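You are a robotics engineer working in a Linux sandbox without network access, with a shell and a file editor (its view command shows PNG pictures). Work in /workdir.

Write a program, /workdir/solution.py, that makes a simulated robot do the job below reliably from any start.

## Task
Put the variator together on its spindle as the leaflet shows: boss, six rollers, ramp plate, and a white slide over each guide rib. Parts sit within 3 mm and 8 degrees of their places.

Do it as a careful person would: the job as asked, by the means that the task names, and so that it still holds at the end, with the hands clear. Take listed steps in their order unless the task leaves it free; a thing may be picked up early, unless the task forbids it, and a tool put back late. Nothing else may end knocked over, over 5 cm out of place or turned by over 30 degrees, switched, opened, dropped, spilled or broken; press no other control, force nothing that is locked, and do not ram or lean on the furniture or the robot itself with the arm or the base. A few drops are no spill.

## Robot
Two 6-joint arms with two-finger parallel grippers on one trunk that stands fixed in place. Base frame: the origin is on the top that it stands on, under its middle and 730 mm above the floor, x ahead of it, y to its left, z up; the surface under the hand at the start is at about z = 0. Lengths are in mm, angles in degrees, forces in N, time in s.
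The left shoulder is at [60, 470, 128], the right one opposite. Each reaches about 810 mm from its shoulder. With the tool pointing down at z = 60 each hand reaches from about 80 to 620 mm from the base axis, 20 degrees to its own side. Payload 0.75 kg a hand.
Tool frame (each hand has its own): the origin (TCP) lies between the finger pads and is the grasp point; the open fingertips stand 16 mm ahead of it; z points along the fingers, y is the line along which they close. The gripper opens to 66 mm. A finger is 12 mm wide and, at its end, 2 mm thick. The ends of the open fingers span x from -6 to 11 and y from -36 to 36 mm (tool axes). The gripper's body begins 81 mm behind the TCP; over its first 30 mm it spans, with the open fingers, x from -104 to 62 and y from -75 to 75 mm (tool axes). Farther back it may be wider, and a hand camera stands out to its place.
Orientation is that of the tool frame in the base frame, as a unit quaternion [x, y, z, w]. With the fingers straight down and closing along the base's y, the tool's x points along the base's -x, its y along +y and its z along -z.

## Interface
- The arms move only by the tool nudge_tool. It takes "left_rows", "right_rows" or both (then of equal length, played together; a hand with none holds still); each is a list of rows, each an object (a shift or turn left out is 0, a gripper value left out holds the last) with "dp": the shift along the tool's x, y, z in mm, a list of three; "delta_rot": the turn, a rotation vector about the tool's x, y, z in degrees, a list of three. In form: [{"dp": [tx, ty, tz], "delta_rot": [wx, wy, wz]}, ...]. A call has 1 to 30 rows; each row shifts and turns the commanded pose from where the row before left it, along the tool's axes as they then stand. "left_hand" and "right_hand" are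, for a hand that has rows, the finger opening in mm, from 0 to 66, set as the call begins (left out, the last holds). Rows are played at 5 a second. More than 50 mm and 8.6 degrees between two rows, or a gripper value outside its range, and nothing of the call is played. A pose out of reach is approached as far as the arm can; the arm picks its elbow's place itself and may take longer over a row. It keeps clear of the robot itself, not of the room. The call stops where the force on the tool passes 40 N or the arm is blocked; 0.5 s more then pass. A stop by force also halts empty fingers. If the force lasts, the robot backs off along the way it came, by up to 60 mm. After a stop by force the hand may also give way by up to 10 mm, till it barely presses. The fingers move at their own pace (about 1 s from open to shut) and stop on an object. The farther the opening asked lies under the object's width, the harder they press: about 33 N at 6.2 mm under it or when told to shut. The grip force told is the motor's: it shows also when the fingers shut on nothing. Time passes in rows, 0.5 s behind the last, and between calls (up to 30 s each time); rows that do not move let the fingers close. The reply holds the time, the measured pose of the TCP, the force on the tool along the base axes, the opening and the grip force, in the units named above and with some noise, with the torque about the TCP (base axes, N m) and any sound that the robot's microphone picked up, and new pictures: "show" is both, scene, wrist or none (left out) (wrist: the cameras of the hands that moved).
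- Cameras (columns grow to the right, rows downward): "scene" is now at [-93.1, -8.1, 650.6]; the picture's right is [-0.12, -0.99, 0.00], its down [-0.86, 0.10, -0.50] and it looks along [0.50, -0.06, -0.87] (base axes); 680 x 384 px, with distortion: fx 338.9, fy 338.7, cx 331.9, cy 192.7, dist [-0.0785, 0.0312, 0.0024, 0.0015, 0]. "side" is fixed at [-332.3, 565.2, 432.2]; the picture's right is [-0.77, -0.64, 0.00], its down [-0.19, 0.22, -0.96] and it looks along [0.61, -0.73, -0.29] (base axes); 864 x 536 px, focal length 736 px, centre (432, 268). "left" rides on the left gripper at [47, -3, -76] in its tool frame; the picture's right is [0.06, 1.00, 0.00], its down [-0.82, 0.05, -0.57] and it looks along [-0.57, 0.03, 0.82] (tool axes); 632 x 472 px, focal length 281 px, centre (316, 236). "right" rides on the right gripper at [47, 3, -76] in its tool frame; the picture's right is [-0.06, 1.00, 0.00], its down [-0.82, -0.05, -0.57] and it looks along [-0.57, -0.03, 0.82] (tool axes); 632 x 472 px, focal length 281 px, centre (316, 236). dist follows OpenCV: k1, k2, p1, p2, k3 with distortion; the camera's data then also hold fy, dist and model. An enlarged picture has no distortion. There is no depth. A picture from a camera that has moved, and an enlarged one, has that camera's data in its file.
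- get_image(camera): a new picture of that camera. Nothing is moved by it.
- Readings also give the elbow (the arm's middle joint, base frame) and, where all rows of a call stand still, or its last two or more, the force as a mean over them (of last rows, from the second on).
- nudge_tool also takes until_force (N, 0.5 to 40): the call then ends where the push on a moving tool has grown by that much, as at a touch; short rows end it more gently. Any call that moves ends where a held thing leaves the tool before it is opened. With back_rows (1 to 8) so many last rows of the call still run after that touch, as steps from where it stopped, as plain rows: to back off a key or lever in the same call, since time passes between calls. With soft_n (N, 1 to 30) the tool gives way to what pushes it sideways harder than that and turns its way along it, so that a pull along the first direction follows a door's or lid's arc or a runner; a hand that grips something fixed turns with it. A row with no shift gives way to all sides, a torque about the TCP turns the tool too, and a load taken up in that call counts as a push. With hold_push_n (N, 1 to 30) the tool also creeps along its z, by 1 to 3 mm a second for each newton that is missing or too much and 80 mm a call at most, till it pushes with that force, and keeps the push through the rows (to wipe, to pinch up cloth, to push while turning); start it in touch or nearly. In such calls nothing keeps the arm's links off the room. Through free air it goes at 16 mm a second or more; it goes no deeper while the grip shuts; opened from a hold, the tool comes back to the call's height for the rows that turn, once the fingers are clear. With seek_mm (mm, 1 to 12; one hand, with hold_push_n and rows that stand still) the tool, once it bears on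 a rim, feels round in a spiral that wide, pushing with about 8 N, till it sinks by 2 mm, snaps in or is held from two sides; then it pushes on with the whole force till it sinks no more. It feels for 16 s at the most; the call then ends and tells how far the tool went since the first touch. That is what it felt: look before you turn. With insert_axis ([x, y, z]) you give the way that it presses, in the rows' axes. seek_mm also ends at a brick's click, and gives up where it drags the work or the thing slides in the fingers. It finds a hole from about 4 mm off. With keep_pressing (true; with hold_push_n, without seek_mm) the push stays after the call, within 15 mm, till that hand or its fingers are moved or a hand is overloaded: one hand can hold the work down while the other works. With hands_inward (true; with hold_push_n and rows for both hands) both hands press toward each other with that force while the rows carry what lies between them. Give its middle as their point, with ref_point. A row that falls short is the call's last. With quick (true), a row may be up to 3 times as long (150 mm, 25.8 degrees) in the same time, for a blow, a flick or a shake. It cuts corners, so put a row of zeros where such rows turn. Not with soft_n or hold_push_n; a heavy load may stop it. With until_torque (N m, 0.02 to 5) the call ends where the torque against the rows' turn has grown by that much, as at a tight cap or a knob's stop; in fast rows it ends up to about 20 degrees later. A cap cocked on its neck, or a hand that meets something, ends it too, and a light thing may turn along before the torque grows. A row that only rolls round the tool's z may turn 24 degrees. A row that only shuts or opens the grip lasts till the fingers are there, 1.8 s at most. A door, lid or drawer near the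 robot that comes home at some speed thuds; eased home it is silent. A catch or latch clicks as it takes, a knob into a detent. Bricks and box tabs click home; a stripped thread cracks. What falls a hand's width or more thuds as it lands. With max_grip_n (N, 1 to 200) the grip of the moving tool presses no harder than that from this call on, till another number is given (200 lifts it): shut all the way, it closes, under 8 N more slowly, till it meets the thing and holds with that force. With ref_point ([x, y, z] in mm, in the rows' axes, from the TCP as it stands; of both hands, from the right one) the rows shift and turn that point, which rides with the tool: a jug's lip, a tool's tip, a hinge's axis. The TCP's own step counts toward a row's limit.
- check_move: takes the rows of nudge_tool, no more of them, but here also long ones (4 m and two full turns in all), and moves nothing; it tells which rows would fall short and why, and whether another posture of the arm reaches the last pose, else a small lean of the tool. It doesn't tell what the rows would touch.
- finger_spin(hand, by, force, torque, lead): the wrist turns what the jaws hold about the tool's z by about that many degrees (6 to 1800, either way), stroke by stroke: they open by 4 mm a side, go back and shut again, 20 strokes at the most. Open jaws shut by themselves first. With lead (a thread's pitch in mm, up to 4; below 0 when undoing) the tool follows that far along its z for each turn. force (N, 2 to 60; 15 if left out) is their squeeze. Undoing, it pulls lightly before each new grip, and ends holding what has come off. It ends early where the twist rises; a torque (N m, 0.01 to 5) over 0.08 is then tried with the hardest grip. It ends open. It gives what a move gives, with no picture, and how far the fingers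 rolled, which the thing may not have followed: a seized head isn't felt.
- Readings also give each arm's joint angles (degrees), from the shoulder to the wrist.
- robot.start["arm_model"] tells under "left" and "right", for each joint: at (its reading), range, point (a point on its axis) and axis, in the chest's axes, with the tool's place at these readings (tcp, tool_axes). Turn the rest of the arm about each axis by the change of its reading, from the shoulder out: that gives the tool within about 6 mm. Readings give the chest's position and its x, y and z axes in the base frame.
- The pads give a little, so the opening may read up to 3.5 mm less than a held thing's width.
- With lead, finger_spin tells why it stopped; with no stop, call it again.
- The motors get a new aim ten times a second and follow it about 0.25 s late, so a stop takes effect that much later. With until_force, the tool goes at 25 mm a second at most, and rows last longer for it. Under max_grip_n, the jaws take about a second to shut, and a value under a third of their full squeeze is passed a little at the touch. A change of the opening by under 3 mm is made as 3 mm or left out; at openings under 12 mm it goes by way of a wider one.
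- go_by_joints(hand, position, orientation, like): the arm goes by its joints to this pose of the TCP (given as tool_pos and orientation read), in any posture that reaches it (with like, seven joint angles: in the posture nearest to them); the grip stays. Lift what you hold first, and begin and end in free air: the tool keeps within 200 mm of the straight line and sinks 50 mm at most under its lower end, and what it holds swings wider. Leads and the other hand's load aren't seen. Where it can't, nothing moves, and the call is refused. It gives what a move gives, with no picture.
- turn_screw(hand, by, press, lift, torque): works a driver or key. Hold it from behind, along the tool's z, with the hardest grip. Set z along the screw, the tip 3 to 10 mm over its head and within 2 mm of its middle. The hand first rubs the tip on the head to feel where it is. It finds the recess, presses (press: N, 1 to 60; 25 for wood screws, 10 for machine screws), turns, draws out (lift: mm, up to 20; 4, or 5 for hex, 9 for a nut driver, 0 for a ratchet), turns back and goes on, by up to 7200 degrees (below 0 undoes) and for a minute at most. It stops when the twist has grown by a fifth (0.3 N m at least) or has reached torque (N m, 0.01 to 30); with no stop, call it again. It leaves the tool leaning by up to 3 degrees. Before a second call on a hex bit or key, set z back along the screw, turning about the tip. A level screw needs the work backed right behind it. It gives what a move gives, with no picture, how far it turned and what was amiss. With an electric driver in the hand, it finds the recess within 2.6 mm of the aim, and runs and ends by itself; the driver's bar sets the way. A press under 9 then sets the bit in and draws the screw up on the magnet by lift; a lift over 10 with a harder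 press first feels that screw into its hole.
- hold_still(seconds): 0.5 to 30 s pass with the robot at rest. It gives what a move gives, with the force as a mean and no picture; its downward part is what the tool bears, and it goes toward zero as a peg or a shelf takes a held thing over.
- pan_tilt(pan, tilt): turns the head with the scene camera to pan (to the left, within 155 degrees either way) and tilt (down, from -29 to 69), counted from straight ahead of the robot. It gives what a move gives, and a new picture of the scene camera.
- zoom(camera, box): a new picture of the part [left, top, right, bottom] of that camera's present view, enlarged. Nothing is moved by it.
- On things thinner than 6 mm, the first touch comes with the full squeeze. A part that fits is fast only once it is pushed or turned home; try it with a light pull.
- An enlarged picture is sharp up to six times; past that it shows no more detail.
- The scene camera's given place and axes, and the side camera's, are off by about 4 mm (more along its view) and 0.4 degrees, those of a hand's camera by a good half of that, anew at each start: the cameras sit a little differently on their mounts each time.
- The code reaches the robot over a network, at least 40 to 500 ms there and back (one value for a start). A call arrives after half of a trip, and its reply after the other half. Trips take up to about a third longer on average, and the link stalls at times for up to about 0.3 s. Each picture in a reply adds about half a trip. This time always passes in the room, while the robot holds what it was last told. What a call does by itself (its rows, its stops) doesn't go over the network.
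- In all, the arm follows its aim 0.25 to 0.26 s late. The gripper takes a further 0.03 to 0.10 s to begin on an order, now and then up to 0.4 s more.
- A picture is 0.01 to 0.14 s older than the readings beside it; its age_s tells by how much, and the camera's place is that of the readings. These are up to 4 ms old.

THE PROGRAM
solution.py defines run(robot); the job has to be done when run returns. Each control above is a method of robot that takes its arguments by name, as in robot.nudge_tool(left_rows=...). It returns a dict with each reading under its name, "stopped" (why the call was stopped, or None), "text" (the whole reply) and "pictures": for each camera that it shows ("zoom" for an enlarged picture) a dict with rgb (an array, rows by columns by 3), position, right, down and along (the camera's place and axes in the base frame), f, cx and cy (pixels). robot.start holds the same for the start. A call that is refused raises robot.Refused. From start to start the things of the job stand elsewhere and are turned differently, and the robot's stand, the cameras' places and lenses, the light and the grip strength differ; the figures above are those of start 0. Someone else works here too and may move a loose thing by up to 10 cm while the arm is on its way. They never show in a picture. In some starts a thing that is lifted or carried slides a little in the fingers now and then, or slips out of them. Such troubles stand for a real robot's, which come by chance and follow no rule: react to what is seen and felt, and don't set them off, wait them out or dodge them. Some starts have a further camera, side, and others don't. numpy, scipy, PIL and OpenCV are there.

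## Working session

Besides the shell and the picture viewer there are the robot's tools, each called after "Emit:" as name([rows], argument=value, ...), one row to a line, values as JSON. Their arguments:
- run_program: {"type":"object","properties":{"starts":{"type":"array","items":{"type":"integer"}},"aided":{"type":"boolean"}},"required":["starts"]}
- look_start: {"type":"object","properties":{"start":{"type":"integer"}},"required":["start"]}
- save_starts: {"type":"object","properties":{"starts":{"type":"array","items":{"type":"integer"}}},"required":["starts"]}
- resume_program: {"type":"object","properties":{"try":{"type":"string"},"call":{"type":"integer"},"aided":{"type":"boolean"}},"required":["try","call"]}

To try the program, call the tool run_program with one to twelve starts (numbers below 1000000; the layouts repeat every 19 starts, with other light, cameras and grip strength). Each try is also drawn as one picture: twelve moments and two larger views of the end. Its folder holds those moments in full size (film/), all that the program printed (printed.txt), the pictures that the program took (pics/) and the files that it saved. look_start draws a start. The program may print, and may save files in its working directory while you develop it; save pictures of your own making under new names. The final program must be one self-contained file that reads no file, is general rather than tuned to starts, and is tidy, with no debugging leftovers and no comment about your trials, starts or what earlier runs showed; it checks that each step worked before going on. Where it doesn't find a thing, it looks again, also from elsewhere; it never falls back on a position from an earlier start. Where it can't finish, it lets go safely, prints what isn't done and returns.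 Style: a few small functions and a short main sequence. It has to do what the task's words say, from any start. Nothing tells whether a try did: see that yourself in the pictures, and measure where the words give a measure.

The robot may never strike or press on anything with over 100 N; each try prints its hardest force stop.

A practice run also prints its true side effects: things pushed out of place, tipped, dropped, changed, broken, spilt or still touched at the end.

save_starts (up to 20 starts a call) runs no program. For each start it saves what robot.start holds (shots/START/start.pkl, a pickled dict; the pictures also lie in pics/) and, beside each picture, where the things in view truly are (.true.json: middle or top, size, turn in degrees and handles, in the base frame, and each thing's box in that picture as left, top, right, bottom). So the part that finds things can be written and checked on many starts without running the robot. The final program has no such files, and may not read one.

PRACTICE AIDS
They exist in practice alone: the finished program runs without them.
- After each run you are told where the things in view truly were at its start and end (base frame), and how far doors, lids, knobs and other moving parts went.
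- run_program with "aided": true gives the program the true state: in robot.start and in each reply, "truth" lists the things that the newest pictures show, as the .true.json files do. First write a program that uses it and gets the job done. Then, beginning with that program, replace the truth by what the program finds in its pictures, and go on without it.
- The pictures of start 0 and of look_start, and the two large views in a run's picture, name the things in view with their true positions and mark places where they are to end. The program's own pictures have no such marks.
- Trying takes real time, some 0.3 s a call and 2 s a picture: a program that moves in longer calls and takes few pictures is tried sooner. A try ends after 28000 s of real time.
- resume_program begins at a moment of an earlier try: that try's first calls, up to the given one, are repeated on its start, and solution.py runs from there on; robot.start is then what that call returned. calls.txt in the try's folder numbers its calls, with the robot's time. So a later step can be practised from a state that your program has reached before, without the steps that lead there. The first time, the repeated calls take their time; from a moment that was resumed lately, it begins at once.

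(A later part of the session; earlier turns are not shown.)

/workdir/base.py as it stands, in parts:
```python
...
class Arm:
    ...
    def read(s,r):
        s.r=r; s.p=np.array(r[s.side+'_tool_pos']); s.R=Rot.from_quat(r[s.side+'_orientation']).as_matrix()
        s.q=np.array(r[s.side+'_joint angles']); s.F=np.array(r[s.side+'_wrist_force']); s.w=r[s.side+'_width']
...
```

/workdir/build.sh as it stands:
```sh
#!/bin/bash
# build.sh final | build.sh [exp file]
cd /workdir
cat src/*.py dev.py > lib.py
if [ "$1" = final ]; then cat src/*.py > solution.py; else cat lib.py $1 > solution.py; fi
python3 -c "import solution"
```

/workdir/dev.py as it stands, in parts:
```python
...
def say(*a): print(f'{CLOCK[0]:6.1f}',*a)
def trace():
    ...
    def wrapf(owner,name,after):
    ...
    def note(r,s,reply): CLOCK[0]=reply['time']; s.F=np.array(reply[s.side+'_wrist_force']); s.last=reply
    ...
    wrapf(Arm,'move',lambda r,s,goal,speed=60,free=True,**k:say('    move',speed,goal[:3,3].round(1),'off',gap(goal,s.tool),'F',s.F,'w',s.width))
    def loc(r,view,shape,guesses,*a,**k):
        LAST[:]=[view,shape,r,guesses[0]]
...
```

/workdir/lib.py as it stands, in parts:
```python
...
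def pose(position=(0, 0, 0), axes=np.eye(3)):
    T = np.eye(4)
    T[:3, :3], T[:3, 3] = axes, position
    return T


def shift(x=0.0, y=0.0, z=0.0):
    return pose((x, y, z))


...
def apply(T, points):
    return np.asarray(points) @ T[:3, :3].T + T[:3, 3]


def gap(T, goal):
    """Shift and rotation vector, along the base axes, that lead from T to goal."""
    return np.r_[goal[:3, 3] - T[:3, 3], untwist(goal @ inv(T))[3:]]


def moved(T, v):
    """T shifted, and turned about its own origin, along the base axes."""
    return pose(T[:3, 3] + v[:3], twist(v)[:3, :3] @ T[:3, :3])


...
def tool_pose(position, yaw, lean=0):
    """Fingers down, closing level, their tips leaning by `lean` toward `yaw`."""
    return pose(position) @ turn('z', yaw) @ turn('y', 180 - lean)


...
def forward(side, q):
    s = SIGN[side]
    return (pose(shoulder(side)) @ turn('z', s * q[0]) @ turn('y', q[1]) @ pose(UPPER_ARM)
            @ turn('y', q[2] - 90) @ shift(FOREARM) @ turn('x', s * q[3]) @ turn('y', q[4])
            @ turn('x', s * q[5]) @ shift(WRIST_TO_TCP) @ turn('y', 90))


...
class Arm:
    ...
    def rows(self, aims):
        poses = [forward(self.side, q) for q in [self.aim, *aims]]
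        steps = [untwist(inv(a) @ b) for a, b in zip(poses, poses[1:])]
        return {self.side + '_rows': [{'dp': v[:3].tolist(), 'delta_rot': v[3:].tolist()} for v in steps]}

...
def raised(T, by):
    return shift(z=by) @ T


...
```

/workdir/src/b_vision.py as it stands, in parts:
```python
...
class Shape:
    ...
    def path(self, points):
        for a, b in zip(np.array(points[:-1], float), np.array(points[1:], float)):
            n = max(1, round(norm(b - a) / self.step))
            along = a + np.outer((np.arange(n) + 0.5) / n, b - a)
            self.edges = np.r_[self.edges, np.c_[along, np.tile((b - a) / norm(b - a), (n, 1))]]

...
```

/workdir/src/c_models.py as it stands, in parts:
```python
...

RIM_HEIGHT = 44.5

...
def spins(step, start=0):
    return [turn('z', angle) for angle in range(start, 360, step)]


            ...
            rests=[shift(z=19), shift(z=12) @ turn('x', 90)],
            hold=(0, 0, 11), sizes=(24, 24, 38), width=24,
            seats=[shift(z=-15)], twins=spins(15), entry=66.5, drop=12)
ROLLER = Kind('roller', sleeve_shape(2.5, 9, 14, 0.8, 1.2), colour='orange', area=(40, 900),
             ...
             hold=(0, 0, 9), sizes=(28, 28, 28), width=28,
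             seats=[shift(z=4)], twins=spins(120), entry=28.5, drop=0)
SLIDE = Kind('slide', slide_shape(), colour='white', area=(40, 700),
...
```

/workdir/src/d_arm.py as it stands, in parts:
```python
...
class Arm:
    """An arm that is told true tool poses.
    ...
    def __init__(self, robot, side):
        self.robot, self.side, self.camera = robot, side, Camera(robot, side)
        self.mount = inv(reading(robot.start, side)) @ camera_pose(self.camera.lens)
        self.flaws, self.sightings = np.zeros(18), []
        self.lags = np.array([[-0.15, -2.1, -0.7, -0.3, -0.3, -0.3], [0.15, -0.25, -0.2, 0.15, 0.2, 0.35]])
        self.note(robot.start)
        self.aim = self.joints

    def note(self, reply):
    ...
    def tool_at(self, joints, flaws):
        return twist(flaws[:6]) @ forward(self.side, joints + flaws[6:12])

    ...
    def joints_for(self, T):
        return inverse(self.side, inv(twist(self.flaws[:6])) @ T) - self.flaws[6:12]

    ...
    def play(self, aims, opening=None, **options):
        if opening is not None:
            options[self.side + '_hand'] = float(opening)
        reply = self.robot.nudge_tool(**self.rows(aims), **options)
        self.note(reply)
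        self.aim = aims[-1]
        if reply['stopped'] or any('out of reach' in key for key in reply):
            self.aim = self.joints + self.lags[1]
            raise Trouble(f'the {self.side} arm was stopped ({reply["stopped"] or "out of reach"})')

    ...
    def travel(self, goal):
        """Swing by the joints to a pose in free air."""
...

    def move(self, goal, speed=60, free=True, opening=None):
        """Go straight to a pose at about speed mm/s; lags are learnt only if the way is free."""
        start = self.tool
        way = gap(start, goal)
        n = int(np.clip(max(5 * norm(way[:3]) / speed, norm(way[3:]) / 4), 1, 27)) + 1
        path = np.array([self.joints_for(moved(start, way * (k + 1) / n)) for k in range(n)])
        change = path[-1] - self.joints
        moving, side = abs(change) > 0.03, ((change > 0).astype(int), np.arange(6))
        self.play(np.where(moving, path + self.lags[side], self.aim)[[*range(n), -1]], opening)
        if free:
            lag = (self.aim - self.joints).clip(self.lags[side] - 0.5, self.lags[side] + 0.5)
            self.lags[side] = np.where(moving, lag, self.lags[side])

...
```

```bash
cd /workdir && python3 - <<'E'
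import re
p='src/d_arm.py'; s=open(p).read()
i=s.index('    def move(self')
s=s[:i]+'''    def steer(self, path, free=True, opening=None):
        """Take up the joints' slack, then follow a path of joint angles."""
        change = path[-1] - self.joints
        moving, side = abs(change) > 0.03, ((change > 0).astype(int), np.arange(6))
        aims = np.where(moving, np.vstack([self.joints, path]) + self.lags[side], self.aim)
        slack = norm(gap(forward(self.side, self.aim), forward(self.side, aims[0]))[:3])
        self.play(np.vstack([np.linspace(self.aim, aims[0], min(int(slack / 2), 8) + 1)[1:], aims[1:],
                             aims[-1]]), opening)
        self.rising = np.where(moving, change > 0, self.rising)
        if free:
            lag = (self.aim - self.joints).clip(self.lags[side] - 0.4, self.lags[side] + 0.4)
            self.lags[side] = np.where(moving, lag, self.lags[side])

    def move(self, goal, speed=60, free=True, opening=None):
        """Go straight to a pose at about speed mm/s; lags are learnt only if the way is free."""
        start = self.tool
        way = gap(start, goal)
        n = int(min(max(5 * norm(way[:3]) / speed, norm(way[3:]) / 4), 19)) + 1
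        self.steer([self.joints_for(moved(start, way * (k + 1) / n)) for k in range(n)], free, opening)

    def creep(self, goal, point, free=True):
        """A small step toward a pose; the wrist makes up for what the large joints can't resolve."""
        q = self.joints_for(goal)
        least = np.where((q > self.joints) == self.rising, 0.1, 0.3)
        q[:3] = np.where(abs(q - self.joints) < least, self.joints, q)[:3]

        def errors(wrist):
            T = self.tool_at(np.r_[q[:3], wrist], self.flaws)
            return np.r_[(apply(T, point) - apply(goal, point))[:2], gap(goal, T)[5]]
        q[3:] = least_squares(errors, q[3:]).x
        n = int(min(norm(gap(self.tool, goal)[:3]) / 1.5, 19)) + 1
        self.steer(np.linspace(self.joints, q, n + 1)[1:], free)

    def settle(self, goal, point, tolerance):
        """Creep until a point that rides with the tool is plumb with its goal."""
        for _ in range(10):
            self.creep(goal, point)
            off = apply(self.tool, point) - apply(goal, point)
            if norm(off[:2]) < tolerance and abs(off[2]) < 2.5:
                break
'''
s=s.replace("        self.aim = self.joints\n","        self.aim, self.rising = self.joints, np.zeros(6, bool)\n")
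s=s.replace("        self.note(reply)\n        self.aim = aim\n","        self.aim, self.rising = aim, q > self.joints\n        self.note(reply)\n")
open(p,'w').write(s)
p='src/c_models.py'; s=open(p).read()
s=s.replace("RIM_HEIGHT = 44.5","RIM_HEIGHT = 49.5")
s=s.replace("seats=[shift(z=-15)], twins=spins(15), entry=66.5, drop=12","seats=[shift(z=-10.7)], twins=spins(15), entry=62.1, drop=4").replace("hold=(0, 0, 11)","hold=(0, 0, 14)")
s=s.replace("seats=[shift(z=4)], twins=spins(120), entry=28.5","seats=[shift(z=8.3)], twins=spins(120), entry=24.1")
open(p,'w').write(s)
p='dev.py'; s=open(p).read()
s=s.replace("    def loc(","    wrapf(Arm,'creep',lambda r,s,goal,point,free=True:say('    creep',goal[:3,3].round(1),'off',apply(s.tool,point)-apply(goal,point),gap(goal,s.tool)[3:],'F',s.F,'lag',s.aim-s.joints))\n    def loc(")
open(p,'w').write(s)
E
cat > exp.py <<'E'
def run(robot):
    trace()
    arm=Arm(robot,'right'); rng=np.random.default_rng(0)
    for k in range(6):
        T=tool_pose((335+rng.normal()*30,-70+rng.normal()*30,115),rng.uniform(-60,170),rng.choice([0,15,-15]))
        arm.travel(raised(T,50)); arm.move(raised(T,10)); p=np.array([3,0,25.])
        say('settle'); arm.settle(raised(T,5),p,0.2)
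        say('shift'); T=pose(rng.normal(size=3)*[1,1,0])@T; arm.settle(raised(T,3),p,0.2)
        say('down')
        for z in (1,-1,-3,-5): arm.creep(raised(T,z),p)
E
./build.sh exp.py
```

```text
(no output)
```

Emit:
run_program(starts=[29])

```text
start 29: the program crashed; ended at 38 s after 27 calls; force stops 0; side effects: none; picture: runs/015_start29/film.png
truly, at the start (base frame, mm): variator boss middle [180.0, -128.0, 19.0], turned -97.0 degrees; ramp plate middle [441.0, -357.0, 7.0], turned 107.0 degrees; roller weight middle [322.0, 31.0, 9.0], turned -162.0 degrees; roller weight middle [482.0, -162.0, 9.0], turned -14.0 degrees; roller weight middle [480.0, 15.0, 9.0], turned 100.0 degrees; roller weight middle [240.0, 8.0, 9.0], turned -124.0 degrees; roller weight middle [181.0, 51.0, 9.0], turned 45.0 degrees; roller weight middle [487.0, -71.0, 9.0], turned -17.0 degrees; plate slide middle [205.0, -89.0, 8.0], turned -119.0 degrees; plate slide middle [439.0, -37.0, 8.0], turned -3.0 degrees; plate slide middle [407.0, -26.0, 8.0], turned 90.0 degrees; new float middle [272.0, 135.0, 11.0], turned -90.0 degrees; cracked float middle [427.0, 230.0, 11.0], turned -90.0 degrees; roller holder middle [292.0, -245.0, 5.0], turned -90.0 degrees; leaflet middle [621.0, -190.0, 133.0], turned -90.0 degrees; leaflet middle [621.0, 260.0, 133.0], turned -90.0 degrees
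truly, at the end (base frame, mm): variator boss middle [180.0, -128.0, 19.0], turned -97.0 degrees; ramp plate middle [441.0, -357.0, 7.0], turned 107.0 degrees; roller weight middle [322.0, 31.0, 9.0], turned -162.0 degrees; roller weight middle [482.0, -162.0, 9.0], turned -14.0 degrees; roller weight middle [480.0, 15.0, 9.0], turned 100.0 degrees; roller weight middle [240.0, 8.0, 9.0], turned -124.0 degrees; roller weight middle [181.0, 51.0, 9.0], turned 45.0 degrees; roller weight middle [487.0, -71.0, 9.0], turned -17.0 degrees; plate slide middle [205.0, -89.0, 8.0], turned -119.0 degrees; plate slide middle [439.0, -37.0, 8.0], turned -3.0 degrees; plate slide middle [407.0, -26.0, 8.0], turned 90.0 degrees; roller holder middle [292.0, -245.0, 5.0], turned -90.0 degrees; new float middle [272.0, 135.0, 11.0], turned -90.0 degrees; cracked float middle [427.0, 230.0, 11.0], turned -90.0 degrees; leaflet middle [621.0, -190.0, 133.0], turned -90.0 degrees; leaflet middle [621.0, 260.0, 133.0], turned -90.0 degrees
0.09] F [5.2 7.  0.4] lag [ 0.02 -1.92 -0.07  0.14  0.05 -0.24]
  22.4     creep [338.2 -73.6 118. ] off [-0.71  0.23  2.74] [0.56 0.37 0.27] F [3.8 4.7 0. ] lag [-0.02 -1.86 -0.09 -0.21  0.24 -0.01]
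  24.7     creep [338.2 -73.6 118. ] off [-0.65 -0.97 -0.08] [0.09 0.46 0.27] F [ 0.2 -0.6  1.2] lag [-0.02 -0.2  -0.22 -0.2  -0.11  0.26]
  25.7     creep [338.2 -73.6 118. ] off [-0.2  -0.37 -0.27] [0.3  0.37 0.16] F [-1.  -0.7  1.9] lag [-0.   -0.18 -0.29 -0.24 -0.12  0.45]
  26.8     creep [338.2 -73.6 118. ] off [-0.02 -0.31 -1.78] [0.2  0.41 0.01] F [-1.8 -2.   2.2] lag [ 0.   -0.28 -0.29 -0.22 -0.18  0.46]
  27.9     creep [338.2 -73.6 118. ] off [ 0.19 -0.21 -2.58] [ 0.2   0.41 -0.09] F [-1.  -2.6  1.2] lag [ 0.02 -0.35 -0.33  0.19 -0.14  0.37]
  29.1     creep [338.2 -73.6 118. ] off [ 0.19 -0.11 -2.68] [ 0.2   0.41 -0.09] F [-1.2 -0.9  0.9] lag [ 0.01 -0.37 -0.32  0.26 -0.13 -0.12]
  30.3     creep [338.2 -73.6 118. ] off [ 0.19 -0.11 -2.88] [ 0.2   0.41 -0.09] F [-0.5 -1.4  0.1] lag [ 0.01 -0.38 -0.34  0.31 -0.1  -0.23]
  31.5     creep [338.2 -73.6 118. ] off [-1.25  0.88 -3.26] [0.45 0.68 0.42] F [-1.5 -2.9  0.7] lag [-0.03 -0.35 -0.46  0.    0.05  0.21]
  33.1     creep [338.2 -73.6 118. ] off [-0.16 -0.1  -2.18] [-0.01  0.51  0.01] F [-4.  -5.3 -1.7] lag [-0.04 -0.5  -0.75 -0.19  0.16  0.45]
  33.1 down
  34.2     creep [338.2 -73.6 116. ] off [ 0.9   0.26 -2.09] [ 0.1   0.21 -0.61] F [1.  3.2 1.7] lag [-0.05 -0.53 -0.08  0.    0.03 -0.2 ]
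  35.2     creep [338.2 -73.6 114. ] off [ 0.88  0.15 -0.29] [ 0.1   0.21 -0.25] F [-0.5 -1.5  1.7] lag [-0.05 -0.52  0.15  0.15 -0.09 -0.1 ]
  36.4     creep [338.2 -73.6 112. ] off [ 0.76 -0.49 -0.59] [-0.01  0.26 -0.25] F [1.4 1.7 1.9] lag [-0.02 -0.58  0.28  0.34 -0.24 -0.35]
  37.6     creep [338.2 -73.6 110. ] off [-0.49  0.06  0.53] [0.14 0.57 0.16] F [0.3 1.4 2.1] lag [-0.03 -0.62  0.55  0.23 -0.63 -0.18]
Traceback (most recent call last):
  File "solution.py", line 1170, in run
    arm.travel(raised(T,50)); arm.move(raised(T,10)); p=np.array([3,0,25.])
    ~~~~~~~~~~^^^^^^^^^^^^^^
  File "solution.py", line 591, in travel
    raise Trouble(f'the {self.side} arm cannot go there ({refusal})') from None
<run_path>.Trouble: the right arm cannot go there (it found no way there; nothing moved)
```

```bash
cd /workdir && head -22 runs/015_start29/printed.txt | cut -c1-170; cat runs/015_start29/calls.txt | cut -c1-250 | head -8
```

```text
   3.1     move 60 [338.8 -74.  125. ] off [-0.37  0.56  0.4   0.21 -0.1   0.27] F [0.5 1.1 1.3] w 65.9
   3.1 settle
   4.7     creep [338.8 -74.  120. ] off [ 1.88 -1.19 -1.62] [-0.15 -0.31 -0.45] F [ 0.3 -0.4  1.5] lag [-0.05 -0.15 -0.59 -0.08  0.28  0.02]
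   5.8     creep [338.8 -74.  120. ] off [ 0.55 -0.29 -1.8 ] [ 0.1  -0.05  0.01] F [-0.6 -0.9  0. ] lag [-0.07 -0.11 -0.7   0.36  0.4  -0.14]
   7.0     creep [338.8 -74.  120. ] off [-1.48 -0.61 -3.28] [-0.17  0.71  0.01] F [-3.7 -6.2 -1.1] lag [-0.03 -0.41 -0.87  0.05  0.11 -0.02]
   8.4     creep [338.8 -74.  120. ] off [ 0.08 -0.49 -2.78] [-0.12  0.56  0.01] F [-1.  -2.5 -0.2] lag [ 0.07 -0.49 -0.81 -0.21  0.12  0.15]
  10.8     creep [338.8 -74.  120. ] off [ 0.63 -0.3   0.91] [0.1  0.21 0.11] F [ 0.8  0.8 -2.9] lag [ 0.04 -2.13 -0.65  0.31 -0.03  0.19]
  11.7     creep [338.8 -74.  120. ] off [-0.98  1.03  2.54] [0.6  0.47 0.01] F [ 1.9  1.8 -1.5] lag [ 0.03 -1.89 -0.73 -0.03  0.25  0.21]
  12.9     creep [338.8 -74.  120. ] off [-0.25  1.17  4.74] [0.71 0.17 0.01] F [ 4.5  6.  -0.8] lag [ 0.   -1.71 -0.6  -0.38  0.27  0.21]
  15.7     creep [338.8 -74.  120. ] off [ 0.53 -0.81  0.  ] [-0.16  0.2   0.16] F [-2.3 -3.7 -0.2] lag [-0.01 -0.28 -0.66 -0.12  0.27  0.32]
  16.6     creep [338.8 -74.  120. ] off [ 0.77 -0.76 -1.1 ] [-0.32  0.4  -0.35] F [-4.5 -6.  -1.6] lag [ 0.04 -0.55 -0.43  0.12 -0.32  0.  ]
  19.2     creep [338.8 -74.  120. ] off [1.91 1.76 3.62] [ 0.67 -0.19  0.01] F [ 3.   6.  -0.1] lag [ 0.02 -2.   -0.11  0.31 -0.27 -0.18]
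  19.2 shift
  21.0     creep [338.2 -73.6 118. ] off [0.59 1.93 3.05] [ 0.97  0.18 -0.09] F [5.2 7.  0.4] lag [ 0.02 -1.92 -0.07  0.14  0.05 -0.24]
  22.4     creep [338.2 -73.6 118. ] off [-0.71  0.23  2.74] [0.56 0.37 0.27] F [3.8 4.7 0. ] lag [-0.02 -1.86 -0.09 -0.21  0.24 -0.01]
  24.7     creep [338.2 -73.6 118. ] off [-0.65 -0.97 -0.08] [0.09 0.46 0.27] F [ 0.2 -0.6  1.2] lag [-0.02 -0.2  -0.22 -0.2  -0.11  0.26]
  25.7     creep [338.2 -73.6 118. ] off [-0.2  -0.37 -0.27] [0.3  0.37 0.16] F [-1.  -0.7  1.9] lag [-0.   -0.18 -0.29 -0.24 -0.12  0.45]
  26.8     creep [338.2 -73.6 118. ] off [-0.02 -0.31 -1.78] [0.2  0.41 0.01] F [-1.8 -2.   2.2] lag [ 0.   -0.28 -0.29 -0.22 -0.18  0.46]
  27.9     creep [338.2 -73.6 118. ] off [ 0.19 -0.21 -2.58] [ 0.2   0.41 -0.09] F [-1.  -2.6  1.2] lag [ 0.02 -0.35 -0.33  0.19 -0.14  0.37]
  29.1     creep [338.2 -73.6 118. ] off [ 0.19 -0.11 -2.68] [ 0.2   0.41 -0.09] F [-1.2 -0.9  0.9] lag [ 0.01 -0.37 -0.32  0.26 -0.13 -0.12]
  30.3     creep [338.2 -73.6 118. ] off [ 0.19 -0.11 -2.88] [ 0.2   0.41 -0.09] F [-0.5 -1.4  0.1] lag [ 0.01 -0.38 -0.34  0.31 -0.1  -0.23]
  31.5     creep [338.2 -73.6 118. ] off [-1.25  0.88 -3.26] [0.45 0.68 0.42] F [-1.5 -2.9  0.7] lag [-0.03 -0.35 -0.46  0.    0.05  0.21]
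1 1.5 s go_by_joints
2 3.1 s nudge_tool
3 4.7 s nudge_tool
4 5.8 s nudge_tool
5 7.0 s nudge_tool
6 8.4 s nudge_tool
7 10.8 s nudge_tool
8 11.7 s nudge_tool
```

```bash
cd /workdir && cat > exp.py <<'E'
def run(robot):
    arm=Arm(robot,'right'); log=[]
    def go(tag,dq,n=1,still=2):
        aims=list(np.linspace(arm.aim,arm.aim+dq,n+1)[1:]); aims+=[aims[-1]]*still
        r=robot.nudge_tool(**arm.rows(aims)); arm.aim=aims[-1]; arm.note(r)
        log.append((tag,arm.aim,arm.joints,r['right_wrist_force'],r['right_moment'],r['time'],r['right_joint angles']))
        return r
    T=tool_pose((335,-70,115),55,0)
    arm.travel(raised(T,50)); arm.move(T); E=np.eye(6)
    for k in range(3): r=go('zero',0*E[0],still=5)
    print(r['text'])
    for j in (4,3,2):
      for st in (.1,.5):
        for sg in (1,-1):
            for k in range(12 if st<.3 else 5): go(f'q{j+1} {sg*st}',sg*st*E[j])
    for k in range(6):
        go('q2 1.5 fast',1.5*E[1]*(-1)**(k+1))
        for i in range(2): go('zero',0*E[0],still=8)
    for k in range(6):
        go('q2 1.5 slow',1.5*E[1]*(-1)**(k+1),n=25)
        for i in range(1): go('zero',0*E[0],still=8)
    pickle.dump(log,open('log.pkl','wb'))
E
./build.sh exp.py
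```

```text
(no output)
```

Emit:
run_program(starts=[29])

```text
start 29: the program crashed; ended at 0 s after 1 calls; force stops 0; side effects: none; picture: runs/016_start29/film.png
truly, at the start (base frame, mm): variator boss middle [180.0, -128.0, 19.0], turned -97.0 degrees; ramp plate middle [441.0, -357.0, 7.0], turned 107.0 degrees; roller weight middle [322.0, 31.0, 9.0], turned -162.0 degrees; roller weight middle [482.0, -162.0, 9.0], turned -14.0 degrees; roller weight middle [480.0, 15.0, 9.0], turned 100.0 degrees; roller weight middle [240.0, 8.0, 9.0], turned -124.0 degrees; roller weight middle [181.0, 51.0, 9.0], turned 45.0 degrees; roller weight middle [487.0, -71.0, 9.0], turned -17.0 degrees; plate slide middle [205.0, -89.0, 8.0], turned -119.0 degrees; plate slide middle [439.0, -37.0, 8.0], turned -3.0 degrees; plate slide middle [407.0, -26.0, 8.0], turned 90.0 degrees; new float middle [272.0, 135.0, 11.0], turned -90.0 degrees; cracked float middle [427.0, 230.0, 11.0], turned -90.0 degrees; roller holder middle [292.0, -245.0, 5.0], turned -90.0 degrees; leaflet middle [621.0, -190.0, 133.0], turned -90.0 degrees; leaflet middle [621.0, 260.0, 133.0], turned -90.0 degrees
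truly, at the end (base frame, mm): variator boss middle [180.0, -128.0, 19.0], turned -97.0 degrees; ramp plate middle [441.0, -357.0, 7.0], turned 107.0 degrees; roller weight middle [322.0, 31.0, 9.0], turned -162.0 degrees; roller weight middle [482.0, -162.0, 9.0], turned -14.0 degrees; roller weight middle [480.0, 15.0, 9.0], turned 100.0 degrees; roller weight middle [240.0, 8.0, 9.0], turned -124.0 degrees; roller weight middle [181.0, 51.0, 9.0], turned 45.0 degrees; roller weight middle [487.0, -71.0, 9.0], turned -17.0 degrees; plate slide middle [205.0, -89.0, 8.0], turned -119.0 degrees; plate slide middle [439.0, -37.0, 8.0], turned -3.0 degrees; plate slide middle [407.0, -26.0, 8.0], turned 90.0 degrees; new float middle [272.0, 135.0, 11.0], turned -90.0 degrees; cracked float middle [427.0, 230.0, 11.0], turned -90.0 degrees; roller holder middle [292.0, -245.0, 5.0], turned -90.0 degrees; leaflet middle [621.0, -190.0, 133.0], turned -90.0 degrees; leaflet middle [621.0, 260.0, 133.0], turned -90.0 degrees
Traceback (most recent call last):
  File "solution.py", line 1173, in run
    arm.travel(raised(T,50)); arm.move(T); E=np.eye(6)
    ~~~~~~~~~~^^^^^^^^^^^^^^
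  File "solution.py", line 591, in travel
    raise Trouble(f'the {self.side} arm cannot go there ({refusal})') from None
<run_path>.Trouble: the right arm cannot go there (it found no way there; nothing moved)
```

```bash
cd /workdir && cat > t5.py <<'E'
import sys,glob
from lib import *
log=pickle.load(open(glob.glob(f'runs/{sys.argv[1]}*/log.pkl')[0],'rb'))
def jac(q):
    T=forward('right',q); return np.stack([gap(T,forward('right',q+e*.01))/.01 for e in np.eye(6)],1)
a0,q0=log[0][1:3]
for tag,a,q,F,M,t,ja in log:
    J=jac(q); tau=np.degrees(J[:3].T/1000)@F+J[3:].T@M
    print(f'{tag:9s}',f'{t:5.1f}',' '.join(f'{x:5.2f}' for x in a-a0),'|',' '.join(f'{x:5.2f}' for x in q-q0),'|',' '.join(f'{x:5.2f}' for x in tau))
E
python3 t5.py 016
```

```text
Traceback (most recent call last):
  File "/workdir/t5.py", line 3, in <module>
    log=pickle.load(open(glob.glob(f'runs/{sys.argv[1]}*/log.pkl')[0],'rb'))
                         ~~~~~~~~~~~~~~~~~~~~~~~~~~~~~~~~~~~~~~~~~^^^
IndexError: list index out of range
```

```bash
cd /workdir && sed -i "s/arm=Arm(robot,'right'); log=\[\]/b=Bench(robot); b.park(); arm=b.right; log=[]/" exp.py && ./build.sh exp.py
```

```text
(no output)
```

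Emit:
run_program(starts=[29])

```text
start 29: the program ran to its end; ended at 217 s after 139 calls; force stops 0; side effects: none; picture: runs/017_start29/film.png
truly, at the start (base frame, mm): variator boss middle [180.0, -128.0, 19.0], turned -97.0 degrees; ramp plate middle [441.0, -357.0, 7.0], turned 107.0 degrees; roller weight middle [322.0, 31.0, 9.0], turned -162.0 degrees; roller weight middle [482.0, -162.0, 9.0], turned -14.0 degrees; roller weight middle [480.0, 15.0, 9.0], turned 100.0 degrees; roller weight middle [240.0, 8.0, 9.0], turned -124.0 degrees; roller weight middle [181.0, 51.0, 9.0], turned 45.0 degrees; roller weight middle [487.0, -71.0, 9.0], turned -17.0 degrees; plate slide middle [205.0, -89.0, 8.0], turned -119.0 degrees; plate slide middle [439.0, -37.0, 8.0], turned -3.0 degrees; plate slide middle [407.0, -26.0, 8.0], turned 90.0 degrees; new float middle [272.0, 135.0, 11.0], turned -90.0 degrees; cracked float middle [427.0, 230.0, 11.0], turned -90.0 degrees; roller holder middle [292.0, -245.0, 5.0], turned -90.0 degrees; leaflet middle [621.0, -190.0, 133.0], turned -90.0 degrees; leaflet middle [621.0, 260.0, 133.0], turned -90.0 degrees
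truly, at the end (base frame, mm): variator boss middle [180.0, -128.0, 19.0], turned -97.0 degrees; ramp plate middle [441.0, -357.0, 7.0], turned 107.0 degrees; roller weight middle [322.0, 31.0, 9.0], turned -162.0 degrees; roller weight middle [482.0, -162.0, 9.0], turned -14.0 degrees; roller weight middle [480.0, 15.0, 9.0], turned 100.0 degrees; roller weight middle [240.0, 8.0, 9.0], turned -124.0 degrees; roller weight middle [181.0, 51.0, 9.0], turned 45.0 degrees; roller weight middle [487.0, -71.0, 9.0], turned -17.0 degrees; plate slide middle [205.0, -89.0, 8.0], turned -119.0 degrees; plate slide middle [439.0, -37.0, 8.0], turned -3.0 degrees; plate slide middle [407.0, -26.0, 8.0], turned 90.0 degrees; roller holder middle [292.0, -245.0, 5.0], turned -90.0 degrees; new float middle [272.0, 135.0, 11.0], turned -90.0 degrees; float bowl middle [282.0, 430.0, 22.0], turned -90.0 degrees; jet baffle middle [267.0, 360.0, 5.0], turned -90.0 degrees; bowl nut middle [327.0, 365.0, 7.0], turned -90.0 degrees
time: 12.8
left_tool_pos: [277.0, 391.4, 275.4]
left_orientation: [0.0, 1.0, -0.006, 0.011]
left_wrist_force: [2.7, -0.6, 1.8]
left_mean force: [2.21, -1.0, 1.6]
left_moment: [0.04, 0.09, 0.01]
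left_width: 65.9
left_gripper_force: 0.0
left_joint angles: [19.8, -24.5, 0.0, 105.0, 0.2, 98.1, 19.8]
left_elbow: [-5.9, 493.8, 425.9]
right_tool_pos: [334.3, -69.7, 113.8]
right_orientation: [-0.461, 0.887, 0.001, 0.002]
right_wrist_force: [-0.3, 1.0, 0.5]
right_mean force: [0.23, 0.14, 1.83]
right_moment: [-0.12, 0.02, -0.03]
right_width: 65.9
right_gripper_force: 0.2
right_joint angles: [55.6, 27.1, 0.0, 73.3, 0.0, 79.5, 0.6]
right_elbow: [166.9, -312.9, 368.1]
right joints allow a turn about the tool's z of: [170.0, -170.0]
chest position: [-0.0, -0.0, 128.0]
chest axes: [[1.0, 0.0, 0.0], [0.0, 1.0, 0.0], [0.0, 0.0, 1.0]]
head pan, tilt: [-31.7, 60.1]
```

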